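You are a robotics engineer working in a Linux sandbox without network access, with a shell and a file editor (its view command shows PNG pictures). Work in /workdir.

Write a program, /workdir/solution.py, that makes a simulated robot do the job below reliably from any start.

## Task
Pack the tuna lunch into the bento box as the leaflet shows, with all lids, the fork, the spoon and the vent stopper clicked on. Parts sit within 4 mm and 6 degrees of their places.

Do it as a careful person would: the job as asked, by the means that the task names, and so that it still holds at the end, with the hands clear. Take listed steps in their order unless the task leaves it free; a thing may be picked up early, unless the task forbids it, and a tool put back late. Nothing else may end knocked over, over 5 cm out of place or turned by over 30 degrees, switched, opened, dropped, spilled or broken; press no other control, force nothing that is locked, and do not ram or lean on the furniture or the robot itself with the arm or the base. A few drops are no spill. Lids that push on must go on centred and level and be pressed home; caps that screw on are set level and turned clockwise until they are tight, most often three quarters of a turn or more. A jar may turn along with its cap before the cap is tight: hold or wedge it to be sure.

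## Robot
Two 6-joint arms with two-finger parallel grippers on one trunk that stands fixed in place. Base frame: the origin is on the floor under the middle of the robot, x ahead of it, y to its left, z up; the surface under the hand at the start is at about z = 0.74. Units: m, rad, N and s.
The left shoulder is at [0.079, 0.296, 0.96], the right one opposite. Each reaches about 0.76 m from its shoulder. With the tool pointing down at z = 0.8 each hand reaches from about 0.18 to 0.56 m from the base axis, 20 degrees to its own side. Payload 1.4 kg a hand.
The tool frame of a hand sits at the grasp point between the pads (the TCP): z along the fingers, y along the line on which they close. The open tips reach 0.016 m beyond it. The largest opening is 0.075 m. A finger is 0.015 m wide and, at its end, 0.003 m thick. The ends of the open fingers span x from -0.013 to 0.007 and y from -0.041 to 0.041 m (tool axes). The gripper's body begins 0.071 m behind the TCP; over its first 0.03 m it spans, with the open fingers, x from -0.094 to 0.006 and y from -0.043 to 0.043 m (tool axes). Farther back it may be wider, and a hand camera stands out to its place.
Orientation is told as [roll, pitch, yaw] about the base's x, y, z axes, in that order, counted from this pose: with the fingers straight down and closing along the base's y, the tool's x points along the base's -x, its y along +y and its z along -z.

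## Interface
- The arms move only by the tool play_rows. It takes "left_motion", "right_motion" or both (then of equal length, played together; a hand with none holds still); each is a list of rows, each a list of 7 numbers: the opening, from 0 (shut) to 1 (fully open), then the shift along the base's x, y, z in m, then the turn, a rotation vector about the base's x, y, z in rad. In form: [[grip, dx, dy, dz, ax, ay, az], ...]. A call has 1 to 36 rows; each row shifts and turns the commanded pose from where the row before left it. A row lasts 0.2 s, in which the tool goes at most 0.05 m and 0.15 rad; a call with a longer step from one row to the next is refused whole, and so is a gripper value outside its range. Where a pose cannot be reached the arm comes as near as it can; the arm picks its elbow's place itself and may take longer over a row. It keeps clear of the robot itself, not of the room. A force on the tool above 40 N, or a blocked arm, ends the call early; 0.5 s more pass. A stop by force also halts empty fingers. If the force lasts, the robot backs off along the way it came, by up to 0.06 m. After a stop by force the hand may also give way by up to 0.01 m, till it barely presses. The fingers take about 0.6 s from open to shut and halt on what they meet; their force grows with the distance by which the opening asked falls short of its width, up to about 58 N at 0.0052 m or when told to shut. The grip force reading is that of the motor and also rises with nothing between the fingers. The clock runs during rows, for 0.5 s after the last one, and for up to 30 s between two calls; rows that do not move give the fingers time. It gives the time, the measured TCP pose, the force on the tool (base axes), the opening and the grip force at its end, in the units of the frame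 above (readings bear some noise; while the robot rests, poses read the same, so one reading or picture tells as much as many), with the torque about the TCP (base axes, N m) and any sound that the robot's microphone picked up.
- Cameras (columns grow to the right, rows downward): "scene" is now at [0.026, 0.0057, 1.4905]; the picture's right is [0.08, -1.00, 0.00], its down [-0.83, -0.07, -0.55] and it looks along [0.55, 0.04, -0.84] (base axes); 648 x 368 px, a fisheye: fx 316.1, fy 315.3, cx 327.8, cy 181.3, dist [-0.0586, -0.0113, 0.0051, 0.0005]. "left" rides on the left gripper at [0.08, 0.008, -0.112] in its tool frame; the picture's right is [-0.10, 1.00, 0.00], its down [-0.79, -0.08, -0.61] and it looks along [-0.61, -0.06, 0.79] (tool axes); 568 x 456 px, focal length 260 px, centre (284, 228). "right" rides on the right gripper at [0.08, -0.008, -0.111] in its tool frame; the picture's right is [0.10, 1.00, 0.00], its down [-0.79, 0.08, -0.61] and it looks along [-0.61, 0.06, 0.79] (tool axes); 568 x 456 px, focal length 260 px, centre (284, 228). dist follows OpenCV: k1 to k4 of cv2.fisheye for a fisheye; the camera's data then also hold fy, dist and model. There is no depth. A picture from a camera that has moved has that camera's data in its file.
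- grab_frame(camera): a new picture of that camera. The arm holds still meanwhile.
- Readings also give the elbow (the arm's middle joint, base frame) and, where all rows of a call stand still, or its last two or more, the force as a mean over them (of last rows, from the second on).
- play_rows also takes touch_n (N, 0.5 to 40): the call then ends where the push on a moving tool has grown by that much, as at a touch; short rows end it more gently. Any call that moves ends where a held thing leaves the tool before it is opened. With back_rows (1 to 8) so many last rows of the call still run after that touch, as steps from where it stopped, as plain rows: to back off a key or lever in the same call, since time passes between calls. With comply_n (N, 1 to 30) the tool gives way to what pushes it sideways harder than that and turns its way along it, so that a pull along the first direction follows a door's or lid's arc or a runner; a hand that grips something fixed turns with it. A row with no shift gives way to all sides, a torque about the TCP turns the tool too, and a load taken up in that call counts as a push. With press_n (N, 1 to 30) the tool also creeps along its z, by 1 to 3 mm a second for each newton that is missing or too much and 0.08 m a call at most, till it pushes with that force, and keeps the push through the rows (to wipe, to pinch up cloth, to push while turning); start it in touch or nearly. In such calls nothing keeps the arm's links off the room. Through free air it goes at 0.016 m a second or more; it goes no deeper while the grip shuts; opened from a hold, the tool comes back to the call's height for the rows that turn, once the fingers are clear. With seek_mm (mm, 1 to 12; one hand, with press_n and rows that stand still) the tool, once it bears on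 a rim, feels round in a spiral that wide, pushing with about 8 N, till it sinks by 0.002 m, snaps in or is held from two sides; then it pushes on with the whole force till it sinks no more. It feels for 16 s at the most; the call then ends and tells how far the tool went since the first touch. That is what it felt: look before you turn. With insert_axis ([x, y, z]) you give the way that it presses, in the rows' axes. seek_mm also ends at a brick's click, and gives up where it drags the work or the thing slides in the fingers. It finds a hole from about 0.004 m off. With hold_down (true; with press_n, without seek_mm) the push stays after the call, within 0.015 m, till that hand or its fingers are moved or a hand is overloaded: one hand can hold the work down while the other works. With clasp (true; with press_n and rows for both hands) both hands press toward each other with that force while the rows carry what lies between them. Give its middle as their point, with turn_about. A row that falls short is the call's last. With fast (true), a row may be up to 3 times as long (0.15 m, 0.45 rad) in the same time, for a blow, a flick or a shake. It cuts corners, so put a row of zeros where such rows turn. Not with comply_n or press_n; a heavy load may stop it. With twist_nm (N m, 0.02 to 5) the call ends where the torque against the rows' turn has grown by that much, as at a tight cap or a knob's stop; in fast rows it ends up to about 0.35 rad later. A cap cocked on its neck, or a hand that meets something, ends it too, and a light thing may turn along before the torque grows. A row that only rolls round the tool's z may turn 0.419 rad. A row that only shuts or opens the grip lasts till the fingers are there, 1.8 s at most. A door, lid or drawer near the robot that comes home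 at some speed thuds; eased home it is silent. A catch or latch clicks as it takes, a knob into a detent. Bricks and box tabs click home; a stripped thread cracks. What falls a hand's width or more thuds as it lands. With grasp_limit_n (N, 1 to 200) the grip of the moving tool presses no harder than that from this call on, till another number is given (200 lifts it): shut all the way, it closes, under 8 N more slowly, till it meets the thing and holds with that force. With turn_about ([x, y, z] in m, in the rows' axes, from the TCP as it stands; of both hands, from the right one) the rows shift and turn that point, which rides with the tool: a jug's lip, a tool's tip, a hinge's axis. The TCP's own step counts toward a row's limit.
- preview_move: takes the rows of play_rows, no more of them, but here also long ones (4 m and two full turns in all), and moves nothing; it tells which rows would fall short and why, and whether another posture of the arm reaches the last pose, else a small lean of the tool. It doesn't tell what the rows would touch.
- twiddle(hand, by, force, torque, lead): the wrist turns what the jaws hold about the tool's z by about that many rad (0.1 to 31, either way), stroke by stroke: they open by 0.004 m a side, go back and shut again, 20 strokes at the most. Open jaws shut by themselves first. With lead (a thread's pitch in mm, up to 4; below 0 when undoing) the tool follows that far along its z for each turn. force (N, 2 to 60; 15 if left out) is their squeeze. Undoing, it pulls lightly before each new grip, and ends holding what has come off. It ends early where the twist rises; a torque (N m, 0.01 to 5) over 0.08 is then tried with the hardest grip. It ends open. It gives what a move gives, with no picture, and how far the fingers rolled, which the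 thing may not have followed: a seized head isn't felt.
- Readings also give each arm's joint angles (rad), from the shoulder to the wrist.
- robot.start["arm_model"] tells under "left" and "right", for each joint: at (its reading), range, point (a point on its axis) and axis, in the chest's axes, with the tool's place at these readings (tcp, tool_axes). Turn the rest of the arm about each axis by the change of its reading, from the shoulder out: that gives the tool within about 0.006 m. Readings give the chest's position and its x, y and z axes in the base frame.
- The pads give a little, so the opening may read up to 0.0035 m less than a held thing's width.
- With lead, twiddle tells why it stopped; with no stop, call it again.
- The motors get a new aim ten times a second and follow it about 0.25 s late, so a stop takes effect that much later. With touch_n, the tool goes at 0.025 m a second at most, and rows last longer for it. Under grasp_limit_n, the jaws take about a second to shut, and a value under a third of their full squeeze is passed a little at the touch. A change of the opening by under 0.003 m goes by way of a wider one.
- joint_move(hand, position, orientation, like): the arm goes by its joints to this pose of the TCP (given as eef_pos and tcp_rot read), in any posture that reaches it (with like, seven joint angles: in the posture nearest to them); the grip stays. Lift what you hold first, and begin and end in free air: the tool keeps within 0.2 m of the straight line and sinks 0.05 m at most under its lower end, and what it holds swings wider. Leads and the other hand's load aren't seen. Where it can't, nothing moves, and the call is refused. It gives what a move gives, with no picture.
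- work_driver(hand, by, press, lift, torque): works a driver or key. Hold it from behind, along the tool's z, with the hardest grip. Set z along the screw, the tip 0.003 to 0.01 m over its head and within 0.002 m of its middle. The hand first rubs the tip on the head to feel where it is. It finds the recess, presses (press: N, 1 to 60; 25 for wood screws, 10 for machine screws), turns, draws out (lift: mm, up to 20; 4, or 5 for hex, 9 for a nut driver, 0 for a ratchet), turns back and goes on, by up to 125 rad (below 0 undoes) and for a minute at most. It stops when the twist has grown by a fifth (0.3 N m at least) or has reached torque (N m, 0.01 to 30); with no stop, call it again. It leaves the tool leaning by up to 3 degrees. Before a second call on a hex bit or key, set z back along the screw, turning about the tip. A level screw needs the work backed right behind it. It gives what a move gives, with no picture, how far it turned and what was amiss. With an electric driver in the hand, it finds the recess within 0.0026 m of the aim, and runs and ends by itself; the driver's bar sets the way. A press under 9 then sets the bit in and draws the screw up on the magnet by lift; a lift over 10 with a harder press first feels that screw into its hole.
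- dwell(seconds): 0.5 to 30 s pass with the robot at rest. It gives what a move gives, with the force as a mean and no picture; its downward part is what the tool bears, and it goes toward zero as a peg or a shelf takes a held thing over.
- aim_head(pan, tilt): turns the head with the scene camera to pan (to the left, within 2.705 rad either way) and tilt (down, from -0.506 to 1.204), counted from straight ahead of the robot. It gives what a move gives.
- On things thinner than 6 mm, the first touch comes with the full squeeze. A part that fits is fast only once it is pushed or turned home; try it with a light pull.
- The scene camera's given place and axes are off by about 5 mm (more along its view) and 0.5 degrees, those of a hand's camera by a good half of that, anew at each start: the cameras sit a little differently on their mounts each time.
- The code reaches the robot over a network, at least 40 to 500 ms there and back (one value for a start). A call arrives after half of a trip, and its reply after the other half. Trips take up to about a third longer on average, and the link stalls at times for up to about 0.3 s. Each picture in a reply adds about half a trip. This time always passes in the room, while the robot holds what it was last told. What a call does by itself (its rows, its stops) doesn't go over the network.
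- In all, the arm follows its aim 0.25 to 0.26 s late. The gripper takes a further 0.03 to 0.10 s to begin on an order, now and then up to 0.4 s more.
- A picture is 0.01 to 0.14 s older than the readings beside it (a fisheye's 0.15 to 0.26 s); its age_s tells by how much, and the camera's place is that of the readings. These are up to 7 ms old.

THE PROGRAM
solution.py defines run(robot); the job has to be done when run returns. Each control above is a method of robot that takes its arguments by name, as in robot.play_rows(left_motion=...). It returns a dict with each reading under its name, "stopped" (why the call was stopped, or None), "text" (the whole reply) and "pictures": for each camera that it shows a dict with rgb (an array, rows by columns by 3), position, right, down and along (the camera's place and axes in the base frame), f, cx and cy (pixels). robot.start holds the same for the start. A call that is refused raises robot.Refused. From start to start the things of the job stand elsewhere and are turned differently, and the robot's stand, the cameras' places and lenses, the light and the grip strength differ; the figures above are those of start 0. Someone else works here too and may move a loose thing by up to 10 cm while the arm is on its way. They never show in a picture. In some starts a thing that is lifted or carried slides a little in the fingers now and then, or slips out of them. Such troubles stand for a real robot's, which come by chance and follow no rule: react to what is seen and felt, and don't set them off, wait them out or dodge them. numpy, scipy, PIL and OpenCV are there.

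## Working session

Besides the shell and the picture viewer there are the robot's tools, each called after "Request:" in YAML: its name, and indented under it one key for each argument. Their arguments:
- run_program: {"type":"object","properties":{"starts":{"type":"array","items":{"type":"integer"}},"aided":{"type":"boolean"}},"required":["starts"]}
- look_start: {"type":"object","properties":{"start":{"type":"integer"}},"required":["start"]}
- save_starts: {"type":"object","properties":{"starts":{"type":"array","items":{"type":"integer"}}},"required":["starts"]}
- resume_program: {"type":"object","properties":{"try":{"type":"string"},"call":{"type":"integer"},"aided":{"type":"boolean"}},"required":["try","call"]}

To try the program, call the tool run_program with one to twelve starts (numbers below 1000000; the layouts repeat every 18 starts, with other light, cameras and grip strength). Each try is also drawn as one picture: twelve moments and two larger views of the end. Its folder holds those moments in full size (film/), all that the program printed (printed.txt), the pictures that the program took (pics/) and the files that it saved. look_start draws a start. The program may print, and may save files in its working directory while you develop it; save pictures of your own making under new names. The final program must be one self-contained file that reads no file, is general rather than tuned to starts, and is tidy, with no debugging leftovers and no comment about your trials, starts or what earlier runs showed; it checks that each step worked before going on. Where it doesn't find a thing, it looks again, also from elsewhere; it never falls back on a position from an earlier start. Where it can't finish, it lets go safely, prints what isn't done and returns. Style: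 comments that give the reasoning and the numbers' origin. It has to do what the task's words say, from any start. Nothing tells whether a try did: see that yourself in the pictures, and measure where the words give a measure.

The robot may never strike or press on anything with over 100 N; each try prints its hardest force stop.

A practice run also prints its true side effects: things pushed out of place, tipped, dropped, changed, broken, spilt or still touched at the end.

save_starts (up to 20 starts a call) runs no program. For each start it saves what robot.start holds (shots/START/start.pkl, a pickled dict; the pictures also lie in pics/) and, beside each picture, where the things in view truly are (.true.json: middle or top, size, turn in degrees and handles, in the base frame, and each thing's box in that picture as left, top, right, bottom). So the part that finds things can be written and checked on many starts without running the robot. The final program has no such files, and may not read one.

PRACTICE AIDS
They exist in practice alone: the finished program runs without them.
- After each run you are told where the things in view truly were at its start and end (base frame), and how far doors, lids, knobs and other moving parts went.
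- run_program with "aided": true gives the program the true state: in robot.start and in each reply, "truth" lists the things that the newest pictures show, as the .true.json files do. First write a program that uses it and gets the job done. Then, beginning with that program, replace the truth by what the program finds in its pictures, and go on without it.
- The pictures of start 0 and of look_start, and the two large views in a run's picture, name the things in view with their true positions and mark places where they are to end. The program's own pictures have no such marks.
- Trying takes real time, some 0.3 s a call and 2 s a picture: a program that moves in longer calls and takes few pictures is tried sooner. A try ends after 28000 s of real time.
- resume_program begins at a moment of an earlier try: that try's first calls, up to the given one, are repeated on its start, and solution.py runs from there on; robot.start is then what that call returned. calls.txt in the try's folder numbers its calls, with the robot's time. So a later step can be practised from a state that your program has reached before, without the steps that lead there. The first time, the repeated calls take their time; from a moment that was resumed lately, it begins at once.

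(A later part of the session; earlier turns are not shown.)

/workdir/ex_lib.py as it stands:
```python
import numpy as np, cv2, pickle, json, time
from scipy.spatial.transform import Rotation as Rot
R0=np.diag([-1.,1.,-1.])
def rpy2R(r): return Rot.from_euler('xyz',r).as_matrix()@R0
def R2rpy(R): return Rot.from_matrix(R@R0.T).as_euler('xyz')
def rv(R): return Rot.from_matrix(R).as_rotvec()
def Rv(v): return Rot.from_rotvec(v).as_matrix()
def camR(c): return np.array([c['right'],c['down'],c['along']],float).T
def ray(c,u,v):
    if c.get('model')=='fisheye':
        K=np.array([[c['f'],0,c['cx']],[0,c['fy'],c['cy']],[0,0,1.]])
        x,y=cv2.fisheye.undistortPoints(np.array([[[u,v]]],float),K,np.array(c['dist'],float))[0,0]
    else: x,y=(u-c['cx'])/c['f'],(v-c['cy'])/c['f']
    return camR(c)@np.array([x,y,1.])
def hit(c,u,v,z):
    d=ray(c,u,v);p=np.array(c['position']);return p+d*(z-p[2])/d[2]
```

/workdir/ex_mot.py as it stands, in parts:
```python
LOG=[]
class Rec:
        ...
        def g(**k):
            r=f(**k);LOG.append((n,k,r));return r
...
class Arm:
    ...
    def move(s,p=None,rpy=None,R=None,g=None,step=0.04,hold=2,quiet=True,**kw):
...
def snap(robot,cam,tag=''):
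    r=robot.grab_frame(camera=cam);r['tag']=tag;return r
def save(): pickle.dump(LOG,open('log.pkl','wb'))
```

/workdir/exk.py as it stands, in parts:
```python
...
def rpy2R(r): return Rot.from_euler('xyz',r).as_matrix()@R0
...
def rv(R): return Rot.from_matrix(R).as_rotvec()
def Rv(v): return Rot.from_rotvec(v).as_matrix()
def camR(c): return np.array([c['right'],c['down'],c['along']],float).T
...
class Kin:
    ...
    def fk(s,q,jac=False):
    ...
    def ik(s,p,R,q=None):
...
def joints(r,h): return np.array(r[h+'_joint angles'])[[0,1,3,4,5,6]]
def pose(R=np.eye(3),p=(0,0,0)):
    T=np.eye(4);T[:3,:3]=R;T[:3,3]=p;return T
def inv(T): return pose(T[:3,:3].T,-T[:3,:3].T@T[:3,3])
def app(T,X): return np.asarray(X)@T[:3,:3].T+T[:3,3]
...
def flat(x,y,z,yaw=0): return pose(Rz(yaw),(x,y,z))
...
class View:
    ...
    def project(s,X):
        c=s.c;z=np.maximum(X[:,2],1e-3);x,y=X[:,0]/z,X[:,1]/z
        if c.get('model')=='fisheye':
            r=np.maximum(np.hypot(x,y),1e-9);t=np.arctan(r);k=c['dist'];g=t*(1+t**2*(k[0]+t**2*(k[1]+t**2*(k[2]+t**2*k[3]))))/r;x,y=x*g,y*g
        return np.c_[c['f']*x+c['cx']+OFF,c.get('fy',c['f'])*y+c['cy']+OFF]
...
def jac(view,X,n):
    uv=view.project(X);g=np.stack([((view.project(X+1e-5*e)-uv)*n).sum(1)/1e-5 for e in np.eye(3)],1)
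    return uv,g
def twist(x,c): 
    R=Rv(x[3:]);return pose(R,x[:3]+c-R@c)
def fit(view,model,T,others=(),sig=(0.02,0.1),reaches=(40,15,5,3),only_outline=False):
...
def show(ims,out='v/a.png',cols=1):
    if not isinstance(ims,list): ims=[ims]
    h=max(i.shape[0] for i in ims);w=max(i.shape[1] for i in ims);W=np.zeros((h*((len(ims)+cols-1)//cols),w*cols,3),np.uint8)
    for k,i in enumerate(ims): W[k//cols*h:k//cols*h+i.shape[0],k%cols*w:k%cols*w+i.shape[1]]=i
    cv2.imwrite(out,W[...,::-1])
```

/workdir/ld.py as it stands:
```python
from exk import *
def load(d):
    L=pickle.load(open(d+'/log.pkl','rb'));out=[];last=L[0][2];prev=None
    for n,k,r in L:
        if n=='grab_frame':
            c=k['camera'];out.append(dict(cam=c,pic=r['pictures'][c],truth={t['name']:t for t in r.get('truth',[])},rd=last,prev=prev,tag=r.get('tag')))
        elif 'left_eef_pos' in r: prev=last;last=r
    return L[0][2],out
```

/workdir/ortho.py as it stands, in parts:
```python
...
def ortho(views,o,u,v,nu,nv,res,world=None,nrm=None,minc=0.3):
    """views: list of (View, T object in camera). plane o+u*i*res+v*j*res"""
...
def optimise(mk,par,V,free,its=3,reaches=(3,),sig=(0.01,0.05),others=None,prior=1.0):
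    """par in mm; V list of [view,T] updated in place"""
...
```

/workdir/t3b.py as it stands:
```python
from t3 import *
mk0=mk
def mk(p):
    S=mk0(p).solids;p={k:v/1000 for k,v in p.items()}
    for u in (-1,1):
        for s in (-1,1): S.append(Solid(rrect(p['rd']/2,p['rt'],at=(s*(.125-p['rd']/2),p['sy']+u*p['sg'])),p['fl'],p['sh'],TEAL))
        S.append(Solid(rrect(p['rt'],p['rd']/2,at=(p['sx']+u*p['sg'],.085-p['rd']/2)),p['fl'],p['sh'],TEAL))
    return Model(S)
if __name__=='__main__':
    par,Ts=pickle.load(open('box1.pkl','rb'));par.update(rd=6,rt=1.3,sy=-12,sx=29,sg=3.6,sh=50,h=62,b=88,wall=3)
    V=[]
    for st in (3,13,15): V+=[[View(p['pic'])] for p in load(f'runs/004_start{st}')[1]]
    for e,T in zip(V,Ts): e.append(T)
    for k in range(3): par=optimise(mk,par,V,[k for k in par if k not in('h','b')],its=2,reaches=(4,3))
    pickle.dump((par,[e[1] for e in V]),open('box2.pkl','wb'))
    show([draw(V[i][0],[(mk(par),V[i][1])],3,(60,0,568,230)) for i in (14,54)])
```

View /workdir/v/a.png

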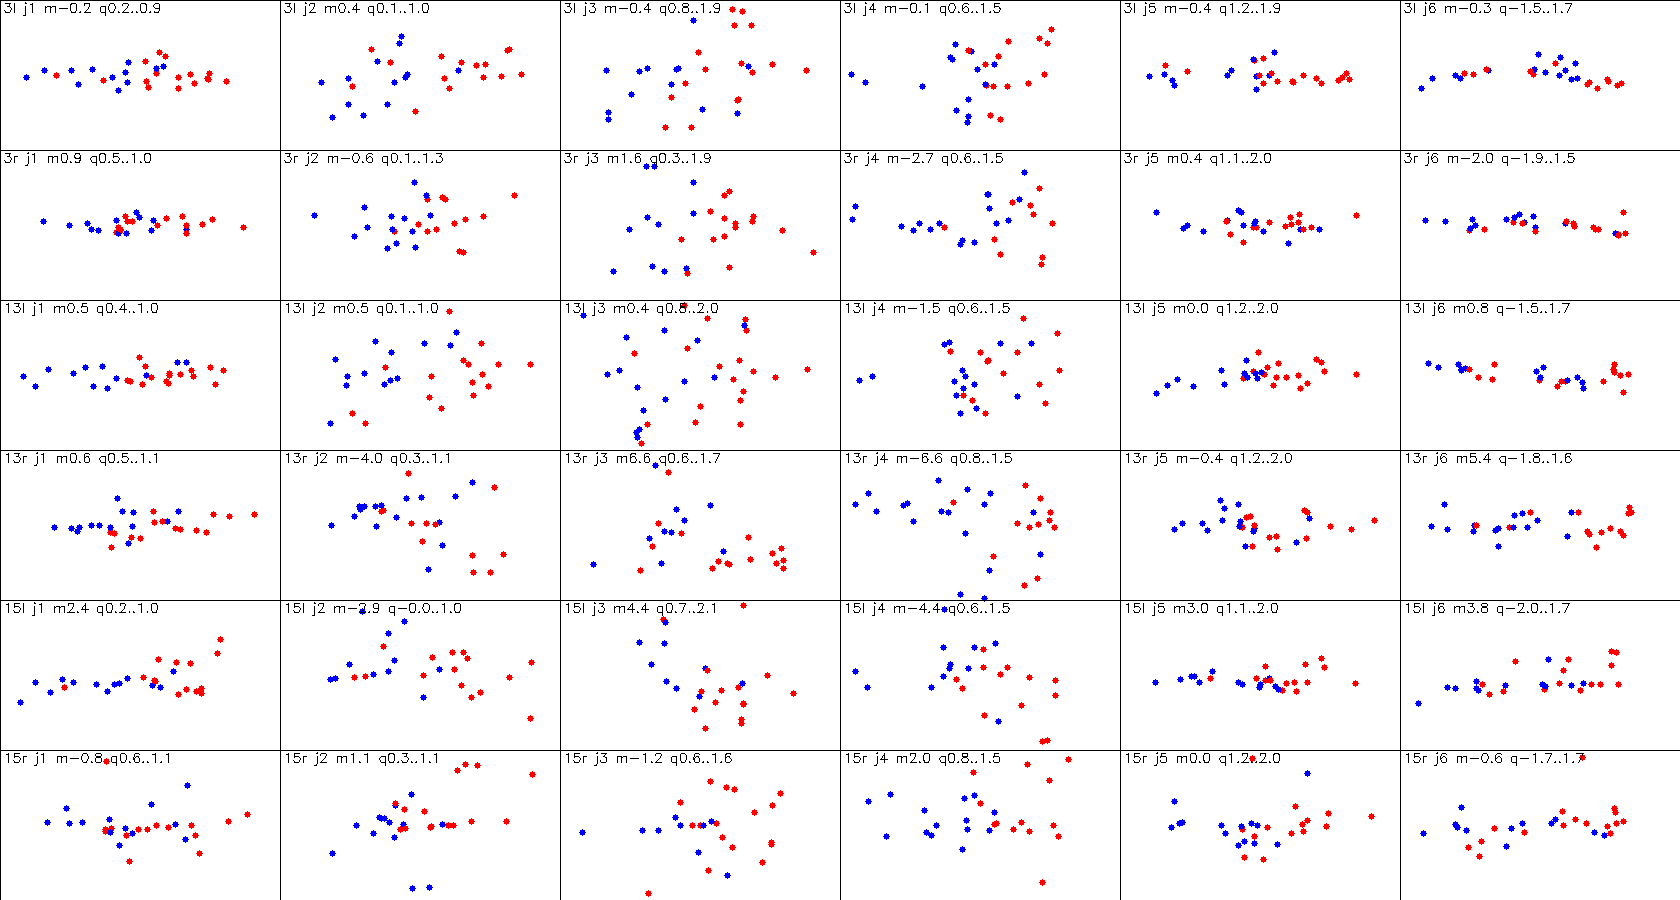

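```bash
cd /workdir; export OMP_NUM_THREADS=1 OPENBLAS_NUM_THREADS=1; cat > t6.py <<'E'
from ld import *
np.set_printoptions(linewidth=200,suppress=True,precision=2)
D,MM=pickle.load(open('kin2.pkl','rb'))
# consistency of joint angles, eef_pos, camera place
L=pickle.load(open('runs/004_start15/log.pkl','rb'));K=Kin(L[0][2],'left');E=[]
for n,k,r in L[1:60]:
    if n=='play_rows':
        p,R=K.fk(joints(r,'left'));E.append(np.r_[(np.array(r['left_eef_pos'])-p)*1000,np.degrees(rv(rpy2R(r['left_tcp_rot'])@R.T))])
print('eef-fk',np.mean(E[3:45],0),np.std(E[3:45],0))
def skew(v): return np.array([[0,-v[2],v[1]],[v[2],0,-v[0]],[-v[1],v[0],0]])
def tw(R,c,p): # columns: twist of frame (R at c) -> motion of tcp p
    return np.block([[R,-skew(p-c)@R],[np.zeros((3,3)),R]])
def feats(K,r,h,kinds):
    q=r['q'];p,R,J,P=K.fk(q,True);cam=pose(R,p)@MM[h];I=np.eye(3);F=[]
    F.append(tw(cam[:3,:3],cam[:3,3],p)*[.003,.003,.003,.005,.005,.005]);F.append(tw(I,r['B'][:3,3],p)*[.0003,.0003,.0003,0,0,.005])
    if 'j' in kinds: F.append(J*0.04)
    if 'b' in kinds: F.append(tw(I,P[0],p)*[.01,.01,.01,.03,.03,.03])
    if 't' in kinds: F.append(tw(R,p,p)*[.005,.005,.005,.04,.04,.04])
    if 'w' in kinds: F.append(tw(I,p,p)*[.005,.005,.005,.04,.04,.04])
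    if 's' in kinds: F+= [J*np.sin(q)*0.02,J*np.cos(q)*0.02]
    if '2' in kinds: F+= [J*np.sin(2*q)*0.01,J*np.cos(2*q)*0.01]
    if 'h' in kinds: F.append(J*np.sign(r['dq'])*0.005)
    if 'g' in kinds:
        c=p-R[:,2]*0.13-R[:,0]*0.03;g=np.array([np.cross(J[3:,i],c-P[i])[2] for i in range(6)]);F.append(J*g*0.1)
        F.append(J[:,1:2]*np.sin(q[1])*0.02)
    if 'l' in kinds:
        Rr=I
        for i in range(5):
            Rr=Rr@Rv(K.ax[i]*(q[i]-K.at[i]));F.append(tw(Rr,P[i+1],p)*[.003,.003,.003,.02,.02,.02])
    if 'p' in kinds:
        d=p-np.array([.4,0,.9]);F+=[np.eye(6)*[.05,.05,.05,.1,.1,.1]*x for x in d]
    if 'q' in kinds:
        F+=[np.eye(6)*[.005,.005,.005,.01,.01,.01]*x for x in q]
    return np.hstack(F)
for kinds in ('j','jb','jt','jw','tw','js','js2','jh','jg','jbt','jbtl','jbtlg','jbtls2','jp','twp','twq','jtwp','jtwq','jbtwlgs2hpq'):
    out=[]
    for (st,h),(K,rows) in D.items():
        Fs=[feats(K,r,h,kinds) for r in rows];Y=[]
        for r in rows:
            t=r['B']@r['C']@inv(MM[h]);p,R=K.fk(r['q']);Y.append(np.r_[t[:3,3]-p,rv(t[:3,:3]@R.T)])
        w=1/np.array([.0007]*3+[.003]*3);A=np.array(Fs)*w[:,None];Y=np.array(Y)*w;e=[]
        for i in range(len(rows)):
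            a=np.delete(A,i,0).reshape(-1,A.shape[2]);y=np.delete(Y,i,0).ravel();x=np.linalg.solve(a.T@a+np.eye(a.shape[1]),a.T@y);e.append((Y[i]-A[i]@x)/w)
        e=np.array(e);out+=[np.median(np.linalg.norm(e[:,:3],axis=1))*1000,np.degrees(np.median(np.linalg.norm(e[:,3:],axis=1)))]
    print(kinds.ljust(12),np.array(out[::2]),np.array(out[1::2]))
E
python3 t6.py
```

```text
eef-fk [-0.34  0.08 -0.11  0.    0.01 -0.02] [0.28 0.24 0.2  0.06 0.07 0.05]
j            [2.28 1.94 2.17 4.86 4.91 4.4 ] [0.65 0.4  0.53 0.76 0.65 0.82]
jb           [2.48 1.66 2.17 3.7  3.76 3.62] [0.61 0.42 0.46 0.73 0.72 0.79]
jt           [2.29 1.94 2.17 4.86 4.91 4.4 ] [0.65 0.4  0.53 0.76 0.66 0.82]
jw           [2.54 1.66 2.   3.94 4.28 3.78] [0.58 0.4  0.48 0.72 0.67 0.85]
tw           [2.55 2.11 3.04 3.63 4.54 3.9 ] [0.7  0.45 0.52 0.94 1.02 0.92]
js           [2.07 1.62 2.38 4.58 4.49 4.18] [0.62 0.37 0.64 0.84 0.92 0.83]
js2          [2.09 1.66 2.33 4.39 4.54 4.22] [0.6  0.38 0.63 0.86 1.   0.81]
jh           [2.15 1.65 2.27 4.89 4.6  4.  ] [0.6  0.38 0.52 0.7  0.73 0.8 ]
jg           [2.08 1.34 2.3  4.67 4.6  4.21] [0.64 0.4  0.56 0.79 0.68 0.83]
jbt          [2.49 1.66 2.18 3.71 3.77 3.63] [0.61 0.43 0.46 0.73 0.73 0.79]
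jbtl         [2.47 1.59 2.01 3.94 3.97 3.8 ] [0.62 0.47 0.46 0.73 0.79 0.94]
jbtlg        [2.49 1.64 2.03 4.09 4.06 3.81] [0.65 0.48 0.45 0.86 0.81 0.89]
jbtls2       [2.33 1.84 2.07 4.39 4.16 3.81] [0.63 0.39 0.46 0.8  0.84 0.84]
jp           [2.81 1.93 2.39 4.7  4.97 3.91] [0.59 0.43 0.53 0.77 0.78 0.9 ]
twp          [2.86 1.75 2.45 3.79 5.14 3.67] [0.59 0.44 0.5  0.89 0.88 1.03]
twq          [2.52 1.63 2.04 4.33 5.14 4.17] [0.62 0.43 0.45 0.85 0.87 1.1 ]
jtwp         [2.73 1.8  1.86 4.16 5.01 3.72] [0.6  0.47 0.42 0.89 0.89 1.01]
jtwq         [2.54 1.73 1.94 4.19 4.81 4.01] [0.6  0.43 0.45 0.84 0.92 1.13]
jbtwlgs2hpq  [2.8  1.57 2.12 4.66 5.87 4.12] [0.57 0.45 0.51 0.88 1.18 1.26]
```

```bash
cd /workdir; export OMP_NUM_THREADS=1 OPENBLAS_NUM_THREADS=1; sed -i 's/^for kinds in (.j.,.jb.,/if __name__=="__main__":\n  pass\nfor kinds in () and ("j","jb",/' t6.py; cat > t7.py <<'E'
from t6 import *
from t3b import mk
par,Ts=pickle.load(open('box3.pkl','rb'));M=mk(par)
for (st,h) in ((15,'left'),(13,'right')):
    K,rows=D[st,h];P=[p for p in load(f'runs/004_start{st}')[1] if p['cam']==h]
    Fs=[feats(K,r,h,'jg') for r in rows];Y=[]
    for r in rows:
        t=r['B']@r['C']@inv(MM[h]);p,R=K.fk(r['q']);Y.append(np.r_[t[:3,3]-p,rv(t[:3,:3]@R.T)])
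    w=1/np.array([.0007]*3+[.003]*3);A=np.array(Fs)*w[:,None];Y=np.array(Y)*w;ww=np.ones(len(rows))
    for it in range(10):
        a=(A*ww[:,None,None]).reshape(-1,A.shape[2]);y=(Y*ww[:,None]).ravel();x=np.linalg.solve(a.T@a+np.eye(a.shape[1]),a.T@y);ww=1/np.sqrt(1+((Y-A@x)**2).sum(1)/20)
    for i,r in list(enumerate(rows))[::2]:
        e=(Y[i]-A[i]@x)/w;p,R=K.fk(r['q']);d=A[i]@x/w;v=View(P[i]['pic'])
        F0=fit(v,M,inv(r['C']),reaches=(3,3));T1=inv(pose(Rv(d[3:])@R,p+d[:3])@MM[h])@r['B'];F1=fit(v,M,T1,reaches=(8,4,3,3));e1=inv(F1['T'])[:3,3]-inv(F0['T'])[:3,3]
        print(i,e[:3]*1000,np.degrees(e[3:]),'at box',(e[:3]+np.cross(e[3:],r['B'][:3,3]+[0,0,.03]-p))*1000,'sc %.3f %.3f'%(F0['score'],F1['score']),e1*1000)
E
python3 t7.py
```

```text
eef-fk [-0.34  0.08 -0.11  0.    0.01 -0.02] [0.28 0.24 0.2  0.06 0.07 0.05]
0 [ 1.47  0.35 -1.55] [-0.26 -0.08 -0.26] at box [ 1.39 -0.18 -1.3 ] sc 0.225 0.229 [-0.11  0.17  0.03]
2 [-1.36  0.67 -0.6 ] [-0.29 -0.73  0.06] at box [ 0.17  0.04 -0.82] sc 0.284 0.284 [-0.02  0.07 -0.  ]
4 [-2.03 -1.84 -0.46] [ 0.24 -0.09  0.11] at box [-1.56 -0.67 -0.49] sc 0.217 0.217 [-0.4   0.05  0.19]
6 [-0.24 -0.87  3.49] [ 0.35  0.32 -0.04] at box [-1.66  0.55  2.47] sc 0.243 0.242 [-0.08  0.03  0.08]
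8 [-0.41  1.19 -2.17] [-0.44 -0.29  0.35] at box [-0.04  0.49 -2.28] sc 0.256 0.256 [ 0.01 -0.06 -0.05]
10 [5.55 0.03 5.01] [ 0.52  1.49 -0.09] at box [0.4  1.81 4.71] sc 0.245 0.245 [ 0.18  0.05 -0.12]
12 [-0.2  -0.45 -1.62] [ 0.1  -0.28  0.23] at box [-0.   -0.3  -1.53] sc 0.255 0.255 [-0.03 -0.08 -0.06]
14 [-2.14  3.27  8.04] [0.58 1.04 0.15] at box [-5.3   5.24  6.6 ] sc 0.172 0.155 [-27.7   17.09  -6.81]
16 [-0.02  1.74 -0.52] [-0.48 -0.19  0.03] at box [ 0.47  0.51 -0.4 ] sc 0.217 0.216 [ 0.07  0.12 -0.09]
18 [-2.94 -3.28 -1.28] [ 0.75 -0.41  0.15] at box [-1.58 -0.28  0.07] sc 0.236 0.235 [ 0.16 -0.03  0.12]
20 [-2.13  1.9  -1.11] [-0.44 -0.52 -0.22] at box [-1.23  1.15 -1.13] sc 0.150 0.180 [ 1.14 -2.39  0.32]
22 [-1.39 -1.78 -1.57] [ 0.41 -0.44  0.25] at box [-0.04 -0.26 -1.12] sc 0.211 0.209 [-1.76  0.23 -0.04]
24 [-0.04 -0.59 -1.02] [-0.19 -0.05 -0.23] at box [ 0.1  -1.01 -1.06] sc 0.240 0.240 [ 0.01 -0.03 -0.02]
26 [ 1.66 -0.3  -1.37] [-0.03  0.31 -0.18] at box [ 0.87 -0.56 -1.7 ] sc 0.231 0.231 [ 0.1   0.07 -0.13]
0 [ 0.13 -0.19 -0.83] [-0.06  0.17 -0.04] at box [-0.17 -0.28 -0.77] sc 0.235 0.235 [-0.01 -0.01 -0.01]
2 [ 0.7   3.86 -0.27] [-0.42  0.56  0.17] at box [-0.5   2.99 -0.38] sc 0.230 0.231 [ 0.05 -0.01 -0.03]
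4 [ 0.7  -2.47 -0.82] [ 0.46 -0.1  -0.07] at box [ 1.01 -1.02 -0.92] sc 0.267 0.174 [ 5.34 -5.51  0.31]
6 [-3.48 -4.32  2.35] [ 1.54 -0.41  0.01] at box [-2.46 -0.54  0.72] sc 0.235 0.223 [-9.15  3.6  -2.47]
8 [ 1.34 -2.11 -0.68] [-0.01  0.25 -0.03] at box [ 0.49 -2.16 -0.7 ] sc 0.287 0.288 [-0.02  0.03 -0.03]
10 [-3.03 -4.42  1.67] [ 1.55 -0.35 -0.28] at box [-2.25  0.07  0.49] sc 0.219 0.219 [-0.01 -0.02  0.03]
12 [-2.92 -2.62 -0.36] [ 0.38 -0.85  0.23] at box [-1.21 -2.1  -1.3 ] sc 0.222 0.192 [ 2.69 -2.42  2.13]
14 [ 2.2  -4.25  1.59] [1.16 0.34 0.03] at box [ 1.21 -0.81  1.42] sc 0.188 0.167 [ 0.13 -5.33 -2.52]
16 [-0.92 -4.59  2.51] [ 1.28 -0.26 -0.14] at box [-0.4  -1.48  1.51] sc 0.202 0.201 [-0.02  0.19  0.07]
18 [ 2.69  4.75 15.46] [ 3.6  -4.04 -0.58] at box [11.32 13.07 11.18] sc 0.222 0.028 [-0.2  23.08 -5.31]
20 [-4.18 -0.19  0.56] [ 0.45 -0.07 -0.01] at box [-3.97  1.28 -0.15] sc 0.188 0.189 [-0.02 -0.02 -0.17]
22 [-2.94  1.91  1.15] [-0.33 -0.11 -0.13] at box [-2.67  0.99  1.26] sc 0.187 0.237 [ 0.2   4.39 -1.02]
24 [-1.3   1.49 -0.81] [-0.22 -0.23 -0.18] at box [-0.88  0.77 -0.42] sc 0.229 0.230 [-0.03  0.08 -0.02]
26 [-5.21  2.77  3.02] [-0.91 -1.33  0.23] at box [-0.88 -0.41  1.82] sc 0.214 0.203 [ 9.4   1.41 -5.32]
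```

```bash
cd /workdir; export OMP_NUM_THREADS=1 OPENBLAS_NUM_THREADS=1; cat > t8.py <<'E'
from t6 import *
im=np.full((6*170,6*280,3),255,np.uint8)
for a,((st,h),(K,rows)) in enumerate(D.items()):
    Z=[]
    for r in rows:
        t=r['B']@r['C']@inv(MM[h]);q=r['q'];p,R,J,P=K.fk(q,True);e=rv(t[:3,:3]@R.T)
        d=np.degrees(np.linalg.solve(J[3:,3:],e));c=p-R[:,2]*0.13-R[:,0]*0.03;g=np.array([np.cross(J[3:,i],c-P[i])[2] for i in range(6)])
        dp=r['dq']
        Z.append([(g[3],d[0],dp[3]),(q[5],d[0],dp[1]),(q[1],d[0],dp[2]),(g[4],d[1],dp[4]),(q[5],d[1],dp[4]),(q[5],d[2],dp[5])])
    Z=np.array(Z)
    for j,nm in enumerate(['pitch/g4','pitch/q6','pitch/q2','j5/g5','j5/q6','roll/q6']):
        x,y,s=Z[:,j].T
        for u,v,w in zip(x,y,s): cv2.circle(im,(int(j*280+20+(u-x.min())/np.ptp(x)*240),int(a*170+85-(v-np.median(y))*40)),3,(255,0,0) if w>0 else (0,0,255),-1)
        cv2.rectangle(im,(j*280,a*170),(j*280+280,a*170+170),(0,0,0));cv2.putText(im,f'{st}{h[0]} {nm} m{np.median(y):.1f} {x.min():.2f}..{x.max():.2f}',(j*280+3,a*170+12),0,0.45,(0,0,0))
show(im)
E
python3 t8.py
```

```text
eef-fk [-0.34  0.08 -0.11  0.    0.01 -0.02] [0.28 0.24 0.2  0.06 0.07 0.05]
```

View /workdir/v/a.png

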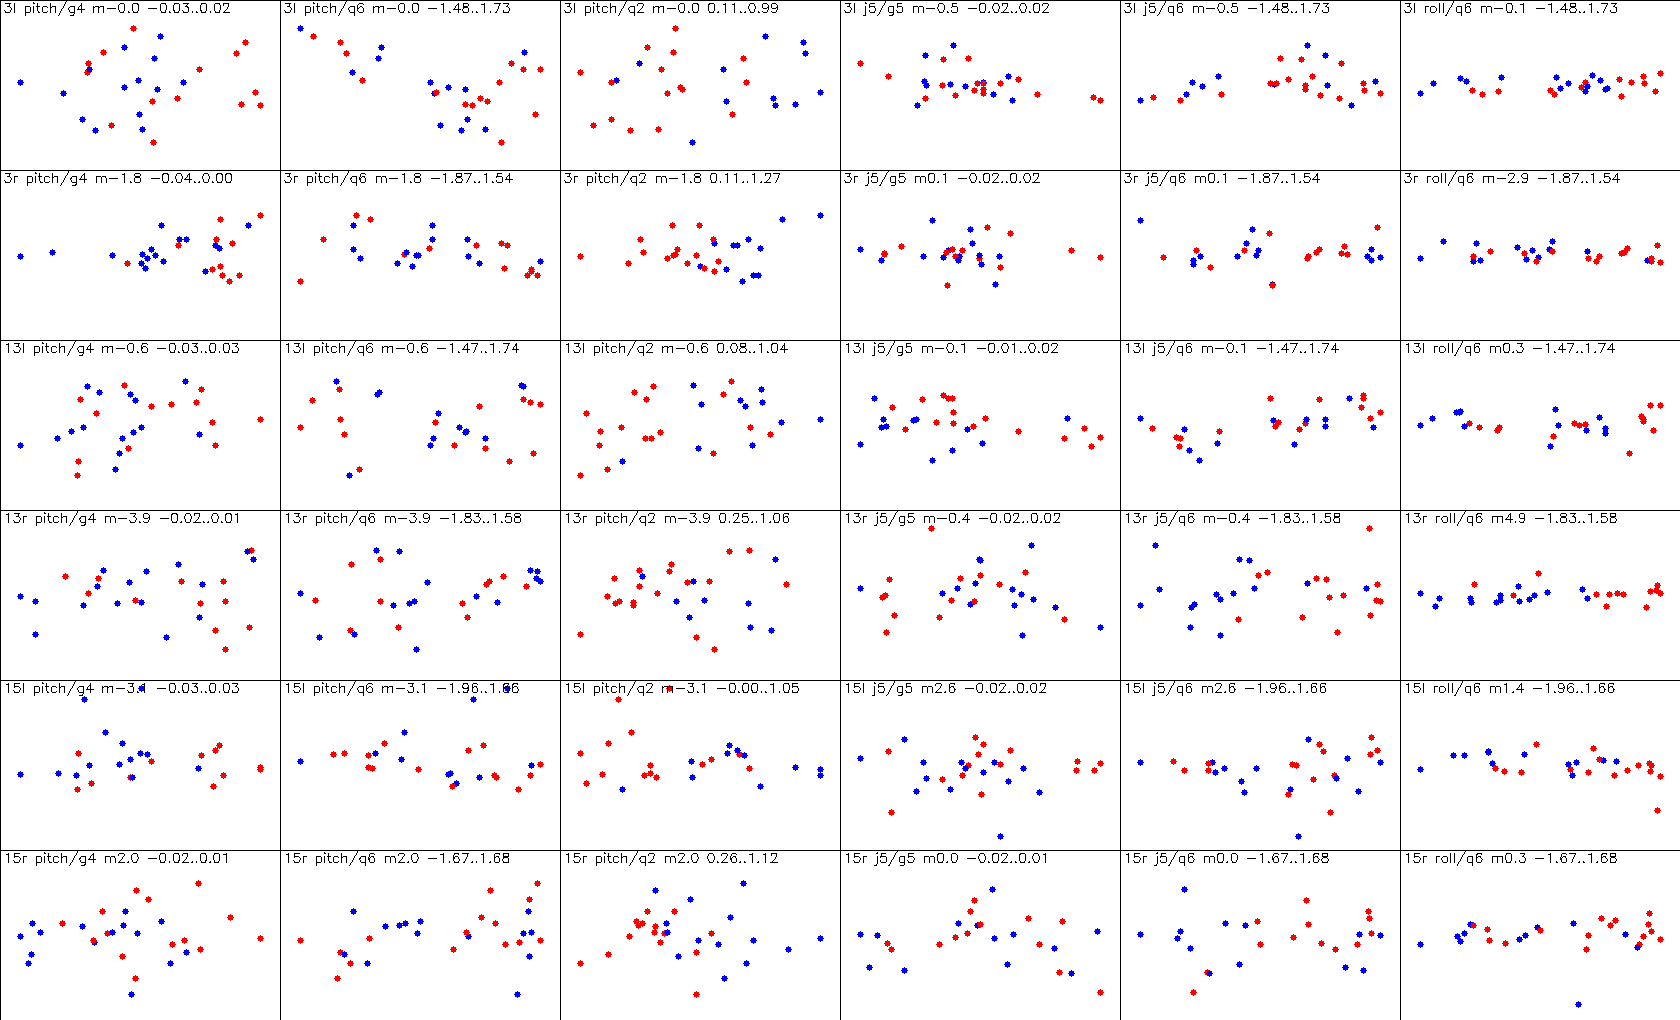

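```bash
cd /workdir; export OMP_NUM_THREADS=1 OPENBLAS_NUM_THREADS=1; cat > t9.py <<'E'
from ortho import *
from t3b import mk
np.set_printoptions(linewidth=200,suppress=True,precision=3)
print([(p['f'],p['cx'],p['cy']) for p in [pickle.load(open(f'shots/{st}/start.pkl','rb'))['pictures']['scene'] for st in range(3)]])
par,Ts=pickle.load(open('box3.pkl','rb'));par.update(r=6,ri=3,bev=1.2,wall=3,fl=3,x1=-78,x2=0,x3=78,ry=-49,rh=13,ch=13,cx=78,cy=37,ix=-48,iy=37,sx=30);M=mk(par)
def proj(s,X,L=None):
    L=s.L if L is None else L
    c=s.c;z=np.maximum(X[:,2],1e-3);x,y=X[:,0]/z,X[:,1]/z;r=np.minimum(x*x+y*y,2.5);g=(1+L[3]*r+L[4]*r*r)*(1+L[0])
    return np.c_[c['f']*(x*g+L[1])+c['cx']-.5,c['f']*(y*g*(1+L[5])+L[2])+c['cy']-.5]
View.project=proj
D,MM=pickle.load(open('kin2.pkl','rb'));LL={}
for (st,h),(K,rows) in D.items():
    P=[p for p in load(f'runs/004_start{st}')[1] if p['cam']==h];V=[[View(p['pic']),inv(r['C'])] for p,r in zip(P,rows)];L=np.zeros(6)
    for it in range(10):
        A=np.diag(1/np.array([.05,.05,.05,.1,.02,.002])**2)*0.3;b=-A@L;sc=[];Js=[]
        for e in V:
            v=e[0];v.L=L;F=fit(v,M,e[1],reaches=(5,3) if it<6 else (3,));e[1]=T=F['T'];S=F['S'];X=app(T,S['X']);uv,g=jac(v,X,S['n']);c=X.mean(0);J=np.c_[g,np.cross(X-c,g)]
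            Kk=np.stack([((v.project(X,L+1e-5*d)-uv)*S['n']).sum(1)/1e-5 for d in np.eye(6)],1);w=F['w'];r=F['r'];H=(J.T*w)@J+np.eye(6)*100;C=(J.T*w)@Kk
            A+=(Kk.T*w)@Kk-C.T@np.linalg.solve(H,C);b+=(Kk.T*w)@r-C.T@np.linalg.solve(H,(J.T*w)@r);sc.append(F['score']);Js.append((np.linalg.solve(H,C),c))
        x=np.linalg.solve(A,b)*1.5;L=L+x
        for e,(G,c) in zip(V,Js): e[1]=twist(-G@x,c)@e[1]
        if it in (0,5,9): print(st,h,it,L,'%.3f'%np.mean(sc))
    for r,e in zip(rows,V): r['C']=inv(e[1])
    LL[st,h]=L
pickle.dump((D,MM),open('kin3.pkl','wb'));pickle.dump(LL,open('lens.pkl','wb'))
E
time python3 t9.py
```

```text
[(316.1, 327.8, 181.3), (316.1, 327.8, 181.3), (316.1, 327.8, 181.3)]
3 left 0 [-0.004  0.    -0.006  0.003 -0.002  0.001] 0.215
3 left 5 [-0.011 -0.    -0.016  0.006 -0.004  0.004] 0.219
3 left 9 [-0.012 -0.    -0.017  0.006 -0.004  0.004] 0.219
3 right 0 [-0.001 -0.001 -0.003 -0.001  0.     0.   ] 0.230
3 right 5 [-0.005 -0.002 -0.009 -0.003  0.001  0.001] 0.232
3 right 9 [-0.005 -0.003 -0.01  -0.004  0.002  0.001] 0.233
13 left 0 [-0.003  0.    -0.003  0.002 -0.001  0.001] 0.217
13 left 5 [-0.007  0.    -0.007  0.004 -0.002  0.003] 0.219
13 left 9 [-0.007  0.    -0.008  0.004 -0.002  0.003] 0.219
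13 right 0 [-0.002  0.    -0.001 -0.001  0.     0.   ] 0.218
13 right 5 [-0.004  0.    -0.003 -0.001  0.     0.001] 0.218
13 right 9 [-0.004 -0.    -0.002 -0.001  0.001  0.001] 0.219
15 left 0 [-0.002  0.     0.001  0.001 -0.001 -0.001] 0.214
15 left 5 [-0.005  0.002  0.003  0.003 -0.002 -0.003] 0.216
15 left 9 [-0.005  0.002  0.004  0.002 -0.002 -0.003] 0.217
15 right 0 [ 0.001  0.001  0.002 -0.002  0.001 -0.003] 0.198
15 right 5 [ 0.002  0.002  0.006 -0.003  0.002 -0.008] 0.208
15 right 9 [ 0.002  0.002  0.007 -0.003  0.002 -0.009] 0.209
real	0m56.690s
user	0m56.346s
sys	0m0.440s
```

```bash
cd /workdir; export OMP_NUM_THREADS=1 OPENBLAS_NUM_THREADS=1; sed -e 's/kin2.pkl/kin3.pkl/' -e 's/for kinds in () and (.*:$/for kinds in ("j","jg","jh","js","jb","jgh","jbtlg"):/' -e 's/\[.003,.003,.003,.005,.005,.005\]/[.003,.003,.003,.02,.02,.005]/' t6.py > t6b.py; python3 t6b.py; cat > t10.py <<'E'
from ld import *
np.set_printoptions(linewidth=200,suppress=True,precision=2)
D,MM=pickle.load(open('kin3.pkl','rb'))
for st in (3,15):
    s,P=load(f'runs/004_start{st}');K=Kin(s,'left')
    for p in P[:12]:
        h='left';t=pose(camR(p['pic']),p['pic']['position'])@inv(MM[h]);a=pose(rpy2R(p['rd'][h+'_tcp_rot']),p['rd'][h+'_eef_pos']);f,R=K.fk(joints(p['rd'],h))
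        print(p['pic']['age_s'],(t[:3,3]-a[:3,3])*1000,np.degrees(rv(t[:3,:3]@a[:3,:3].T)),(f-a[:3,3])*1000,np.degrees(rv(R@a[:3,:3].T)))
E
python3 t10.py
```

```text
eef-fk [-0.34  0.08 -0.11  0.    0.01 -0.02] [0.28 0.24 0.2  0.06 0.07 0.05]
j            [2.19 1.81 2.2  4.45 4.86 3.37] [0.56 0.43 0.54 0.64 0.8  0.62]
jg           [2.12 1.65 2.16 4.1  4.59 3.12] [0.55 0.41 0.57 0.69 0.79 0.61]
jh           [2.07 1.68 2.14 4.47 4.81 3.77] [0.55 0.43 0.52 0.68 0.81 0.61]
js           [1.99 1.46 2.19 4.09 4.44 3.5 ] [0.55 0.39 0.61 0.75 0.94 0.55]
jb           [2.22 1.72 2.14 3.65 3.75 3.05] [0.52 0.46 0.47 0.64 0.75 0.67]
jgh          [1.94 1.46 1.99 4.44 4.57 3.6 ] [0.56 0.39 0.55 0.67 0.77 0.6 ]
jbtlg        [2.3  1.64 1.98 3.9  4.15 2.84] [0.54 0.44 0.5  0.76 0.81 0.63]
0.037 [-0.69 -0.51  0.2 ] [ 0.04 -0.09  0.03] [-0.16  0.27 -0.56] [ 0.  -0.   0.1]
0.034 [-0.97 -0.82 -0.07] [ 0.07 -0.05  0.02] [-0.06  0.18 -0.52] [ 0.03 -0.    0.02]
0.034 [-0.66 -0.55  0.45] [ 0.07 -0.02  0.03] [0.09 0.02 0.31] [-0.02 -0.08 -0.02]
0.033 [-0.28 -0.52  0.09] [ 0.12 -0.02  0.01] [ 0.1   0.06 -0.01] [ 0.04 -0.03  0.03]
0.024 [-0.66 -0.42  0.17] [ 0.07 -0.04  0.05] [0.09 0.38 0.14] [ 0.04 -0.05  0.05]
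0.014 [-0.62 -0.82  0.41] [ 0.03 -0.07 -0.01] [-0.08  0.18 -0.59] [ 0.03  0.01 -0.03]
0.035 [-0.61 -0.99  0.3 ] [ 0.13 -0.05 -0.07] [ 0.33 -0.24  0.23] [-0.01 -0.06 -0.07]
0.02 [-0.84 -0.52  0.14] [ 0.09 -0.04 -0.  ] [-0.3  -0.17 -0.25] [ 0.01 -0.06 -0.03]
0.029 [-0.73 -0.57  0.11] [ 0.09 -0.07  0.  ] [ 0.02  0.25 -0.36] [ 0.04 -0.07  0.01]
0.027 [-0.7  -0.7   0.17] [0.1  0.03 0.  ] [ 0.25 -0.05 -0.09] [0.02 0.04 0.06]
0.018 [-0.74 -0.55  0.28] [ 0.1  -0.03  0.02] [-0.3   0.46 -0.3 ] [0.11 0.01 0.01]
0.03 [-0.7  -0.33  0.07] [ 0.05  0.03 -0.  ] [-0.06  0.37 -0.43] [0.03 0.05 0.02]
0.031 [1.01 1.24 0.37] [-0.11 -0.14  0.05] [0.53 0.26 0.31] [-0.   -0.08 -0.  ]
0.023 [0.77 0.96 0.13] [-0.14 -0.11 -0.04] [ 0.23 -0.3   0.26] [-0.11  0.   -0.05]
0.036 [0.19 0.51 0.26] [-0.18 -0.12 -0.06] [0.77 0.31 0.31] [-0.08 -0.01  0.  ]
0.035 [0.32 0.23 0.27] [-0.07 -0.18 -0.03] [ 0.29 -0.31  0.31] [-0.03 -0.05 -0.01]
0.039 [0.33 0.31 0.64] [-0.14 -0.18  0.03] [ 0.21 -0.62  0.32] [-0.04 -0.03 -0.04]
0.017 [ 0.44  0.37 -0.12] [-0.15 -0.11  0.03] [ 0.66 -0.19  0.38] [-0.12  0.    0.1 ]
0.026 [0.64 0.49 0.12] [-0.09 -0.2   0.06] [ 0.41  0.1  -0.35] [ 0.07 -0.    0.08]
0.032 [ 1.35 -0.28  0.18] [-0.19 -0.28 -0.02] [ 0.37 -0.17 -0.  ] [-0.07 -0.   -0.01]
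0.021 [ 0.67  0.63 -0.06] [-0.13 -0.16  0.02] [ 0.53  0.23 -0.34] [-0.01  0.01  0.02]
0.021 [0.64 0.4  0.11] [-0.09 -0.2  -0.05] [ 0.68 -0.24  0.06] [-0.03 -0.09 -0.02]
0.026 [ 0.24  0.6  -0.11] [-0.13 -0.13 -0.01] [ 0.04 -0.12  0.5 ] [-0.05 -0.01  0.01]
0.028 [ 0.3   0.48 -0.11] [-0.14 -0.14  0.07] [0.65 0.23 0.57] [-0.08 -0.1   0.14]
```

```bash
cd /workdir
python3 - <<'E'
s=open('/workdir/ex_mot.py').read()
s=s.replace("LOG=[]\n","LF=open('log.pkl','wb')\nclass LOG:\n    @staticmethod\n    def append(x): pickle.dump(x,LF);LF.flush()\n").replace("def save(): pickle.dump(LOG,open('log.pkl','wb'))","def save(): pass")
s=s.replace("r=robot.grab_frame(camera=cam);r['tag']=tag;return r","LOG.append(('tag',tag,{}));return robot.grab_frame(camera=cam)")
open('/workdir/ex_mot.py','w').write(s)
E
cat > ld.py <<'E'
from exk import *
def records(d):
    f=open(d+'/log.pkl','rb')
    while True:
        try: x=pickle.load(f)
        except EOFError: return
        if isinstance(x,list): yield from x
        else: yield x
def load(d):
    out=[];prev=last=None;tag=None
    for n,k,r in records(d):
        if n=='start': start=last=r
        elif n=='tag': tag=k
        elif n=='grab_frame':
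            c=k['camera'];out.append(dict(cam=c,pic=r['pictures'][c],truth={t['name']:t for t in r.get('truth',[])},rd=last,prev=prev,tag=r.get('tag',tag)))
        elif 'left_eef_pos' in r: prev=last;last=r
    return start,out
E
cat > ex3.py <<'E'
def run(robot):
    robot=Rec(robot)
    L=Arm(robot,'left');R=Arm(robot,'right')
    T={t['name']:t for t in robot.start['truth']};b=np.array(T['bento box']['centre'])
    R.move([0.25,-0.45,0.98],[0,0,-0.5])
    L.move([0.3,0.25,0.98],[0,0,0])
    p0=np.array([b[0]-0.02,b[1]+0.02,0.875]);L.move(p0,[0,0,-0.3]);q0=L.K.ik(L.p,L.R)
    for j,st in ((3,0.035),(4,0.035),(0,0.02),(1,0.02)):
        for k in [0,1,2,3,4,3,2,1,0,-1,-2,-3,-4,-3,-2,-1,0]:
            p,Rr=L.K.fk(q0+np.eye(6)[j]*k*st);L.move(p,R=Rr,hold=1);snap(robot,'left',f'j{j}')
    for k in [0,-1,-2,-3,-4,-3,-2,-1,0]:
        L.move(p0+[0,0,k*0.01],R=L.K.fk(q0)[1],hold=1);snap(robot,'left','z')
    L.move([0.3,0.25,0.98],[0,0,0])
    L.move([0.36,0.12,0.92],[0,0,0])
    for g in (1,0.75,0.5,0.25,0): L.move(g=g,hold=4);snap(robot,'left','gap')
    R.move([0.3,-0.3,0.95],[0,0,0])
    for g in (1,0.5,0): R.move(g=g,hold=4);snap(robot,'right','gap')
    R.move([0.36,-0.16,0.95],[0,-0.9,1.3],g=1)
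    for g in (0,1):
        for yaw in (0,-0.8,-1.5,0.7,1.3):
            L.move([0.38,0.08,0.88],[0,0,yaw],g=g);snap(robot,'right','other')
    L.move([0.3,0.25,0.98],[0,0,0])
E
cat ex_lib.py ex_kin.py ex_mot.py ex3.py > solution.py
```

```text
(no output)
```

Request:
run_program:
  starts: [3,15]
  aided: true

```text
start 3: the program ran to its end; ended at 145 s after 198 calls; force stops 0; side effects: none; picture: runs/005_start3/film.png
truly, at the start (base frame, m): bento box middle [0.431, 0.053, 0.771], turned -94.0 degrees; long divider middle [0.4, 0.294, 0.776], turned 2.0 degrees; short divider middle [0.537, 0.442, 0.776], turned -88.0 degrees; ice pack middle [0.641, -0.219, 0.748], turned 23.0 degrees; tuna salad tub middle [0.488, -0.152, 0.766], turned -91.0 degrees; cracker pack middle [0.555, -0.365, 0.772], turned -54.0 degrees; mayonnaise pot middle [0.304, -0.258, 0.77], turned -55.0 degrees; celery pot middle [0.363, -0.439, 0.76], turned -58.0 degrees; onion pot middle [0.464, -0.435, 0.76], turned 3.0 degrees; salad tub lid middle [0.5, -0.264, 0.755], turned -13.0 degrees; mayonnaise pot lid middle [0.251, 0.03, 0.745], turned 53.0 degrees; celery pot lid middle [0.299, -0.349, 0.755], turned -2.0 degrees; onion pot lid middle [0.306, -0.129, 0.755], turned -156.0 degrees; bento lid middle [0.378, 0.473, 0.767], turned -77.0 degrees; lunch fork middle [0.326, 0.243, 0.762], turned 2.0 degrees; lunch spoon middle [0.476, 0.248, 0.762], turned 2.0 degrees
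truly, at the end (base frame, m): bento box middle [0.431, 0.053, 0.771], turned -94.0 degrees; long divider middle [0.4, 0.294, 0.776], turned 2.0 degrees; short divider middle [0.537, 0.442, 0.776], turned -88.0 degrees; ice pack middle [0.641, -0.219, 0.748], turned 23.0 degrees; tuna salad tub middle [0.488, -0.152, 0.766], turned -91.0 degrees; cracker pack middle [0.555, -0.365, 0.772], turned -54.0 degrees; mayonnaise pot middle [0.304, -0.258, 0.77], turned -55.0 degrees; celery pot middle [0.363, -0.439, 0.76], turned -58.0 degrees; onion pot middle [0.464, -0.435, 0.76], turned 3.0 degrees; salad tub lid middle [0.5, -0.264, 0.755], turned -13.0 degrees; mayonnaise pot lid middle [0.251, 0.03, 0.745], turned 53.0 degrees; celery pot lid middle [0.299, -0.349, 0.755], turned -2.0 degrees; onion pot lid middle [0.306, -0.129, 0.755], turned -156.0 degrees; bento lid middle [0.378, 0.473, 0.767], turned -77.0 degrees; lunch fork middle [0.326, 0.243, 0.762], turned 2.0 degrees; lunch spoon middle [0.476, 0.248, 0.762], turned 2.0 degrees

start 15: the program ran to its end; ended at 203 s after 198 calls; force stops 0; side effects: none; picture: runs/005_start15/film.png
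truly, at the start (base frame, m): bento box middle [0.382, 0.043, 0.771], turned 90.0 degrees; long divider middle [0.353, 0.287, 0.776], turned 2.0 degrees; short divider middle [0.489, 0.436, 0.776], turned -88.0 degrees; ice pack middle [0.522, -0.272, 0.758], turned -169.0 degrees; tuna salad tub middle [0.355, -0.171, 0.766], turned 102.0 degrees; cracker pack middle [0.302, -0.428, 0.768], turned -161.0 degrees; mayonnaise pot middle [0.573, -0.353, 0.76], turned 40.0 degrees; celery pot middle [0.31, -0.274, 0.77], turned 109.0 degrees; onion pot middle [0.221, -0.032, 0.76], turned -56.0 degrees; salad tub lid middle [0.395, -0.33, 0.755], turned -90.0 degrees; mayonnaise pot lid middle [0.196, -0.392, 0.754], turned 14.0 degrees; celery pot lid middle [0.418, -0.475, 0.745], turned 154.0 degrees; onion pot lid middle [0.198, -0.271, 0.755], turned 141.0 degrees; bento lid middle [0.319, 0.405, 0.767], turned 2.0 degrees; lunch fork middle [0.279, 0.235, 0.762], turned 2.0 degrees; lunch spoon middle [0.429, 0.24, 0.762], turned 2.0 degrees
truly, at the end (base frame, m): bento box middle [0.382, 0.043, 0.771], turned 90.0 degrees; long divider middle [0.353, 0.287, 0.776], turned 2.0 degrees; short divider middle [0.489, 0.436, 0.776], turned -88.0 degrees; ice pack middle [0.522, -0.272, 0.758], turned -169.0 degrees; tuna salad tub middle [0.355, -0.171, 0.766], turned 102.0 degrees; cracker pack middle [0.302, -0.428, 0.768], turned -161.0 degrees; mayonnaise pot middle [0.573, -0.353, 0.76], turned 40.0 degrees; celery pot middle [0.31, -0.274, 0.77], turned 109.0 degrees; onion pot middle [0.221, -0.032, 0.76], turned -56.0 degrees; salad tub lid middle [0.395, -0.33, 0.755], turned -90.0 degrees; mayonnaise pot lid middle [0.196, -0.392, 0.754], turned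 14.0 degrees; celery pot lid middle [0.418, -0.475, 0.745], turned 154.0 degrees; onion pot lid middle [0.198, -0.271, 0.755], turned 141.0 degrees; bento lid middle [0.319, 0.405, 0.767], turned 2.0 degrees; lunch fork middle [0.279, 0.235, 0.762], turned 2.0 degrees; lunch spoon middle [0.429, 0.24, 0.762], turned 2.0 degrees
```

```bash
cd /workdir; export OMP_NUM_THREADS=1 OPENBLAS_NUM_THREADS=1; cat > t11.py <<'E'
from ortho import *
from t3b import mk
np.set_printoptions(linewidth=200,suppress=True,precision=2)
par,Ts=pickle.load(open('box3.pkl','rb'));par.update(r=6,ri=3,bev=1.2,wall=3,fl=3,x1=-78,x2=0,x3=78,ry=-49,rh=13,ch=13,cx=78,cy=37,ix=-48,iy=37,sx=30);M=mk(par)
D,MM=pickle.load(open('kin2.pkl','rb'))
im=np.full((6*2*90,77*20,3),255,np.uint8);out={}
for a,st in enumerate((3,15)):
    s,P=load(f'runs/005_start{st}');P=P[:77];E=[];cor=np.eye(4);out[st]=[]
    for i,p in enumerate(P):
        v=View(p['pic']);b=p['truth']['bento box'];B=flat(*b['centre'][:2],0.74,np.radians(b['yaw']))
        F=fit(v,M,inv(v.T@cor)@B,reaches=(40,15,8,5,3,3) if i==0 else (8,5,3,3));C=B@inv(F['T']);cor=inv(v.T)@C;out[st].append(C)
        t=C@inv(MM['left']);t0=v.T@inv(MM['left']);E.append(np.r_[(t[:3,3]-t0[:3,3])*1000,np.degrees(rv(t[:3,:3]@t0[:3,:3].T))*4])
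    E=np.array(E);E-=np.median(E,0)
    for j in range(6):
        y0=(a*6+j)*90+45;cv2.line(im,(0,y0),(2000,y0),(200,200,200));cv2.putText(im,f'{st} '+['x','y','z','rx','ry','rz'][j],(3,y0-30),0,0.5,(0,0,0))
        cv2.polylines(im,[np.c_[np.arange(77)*20+10,y0-E[:,j]*15].astype(np.int32)],False,(255,0,0) if j<3 else (0,0,255),2)
for k in range(5):
    cv2.line(im,(k*340,0),(k*340,2000),(0,0,0))
    for u in (4,12): cv2.line(im,(k*340+u*20+10,0),(k*340+u*20+10,2000),(0,200,0))
show(im);pickle.dump(out,open('sweep.pkl','wb'))
E
python3 t11.py
```

```text
(no output)
```

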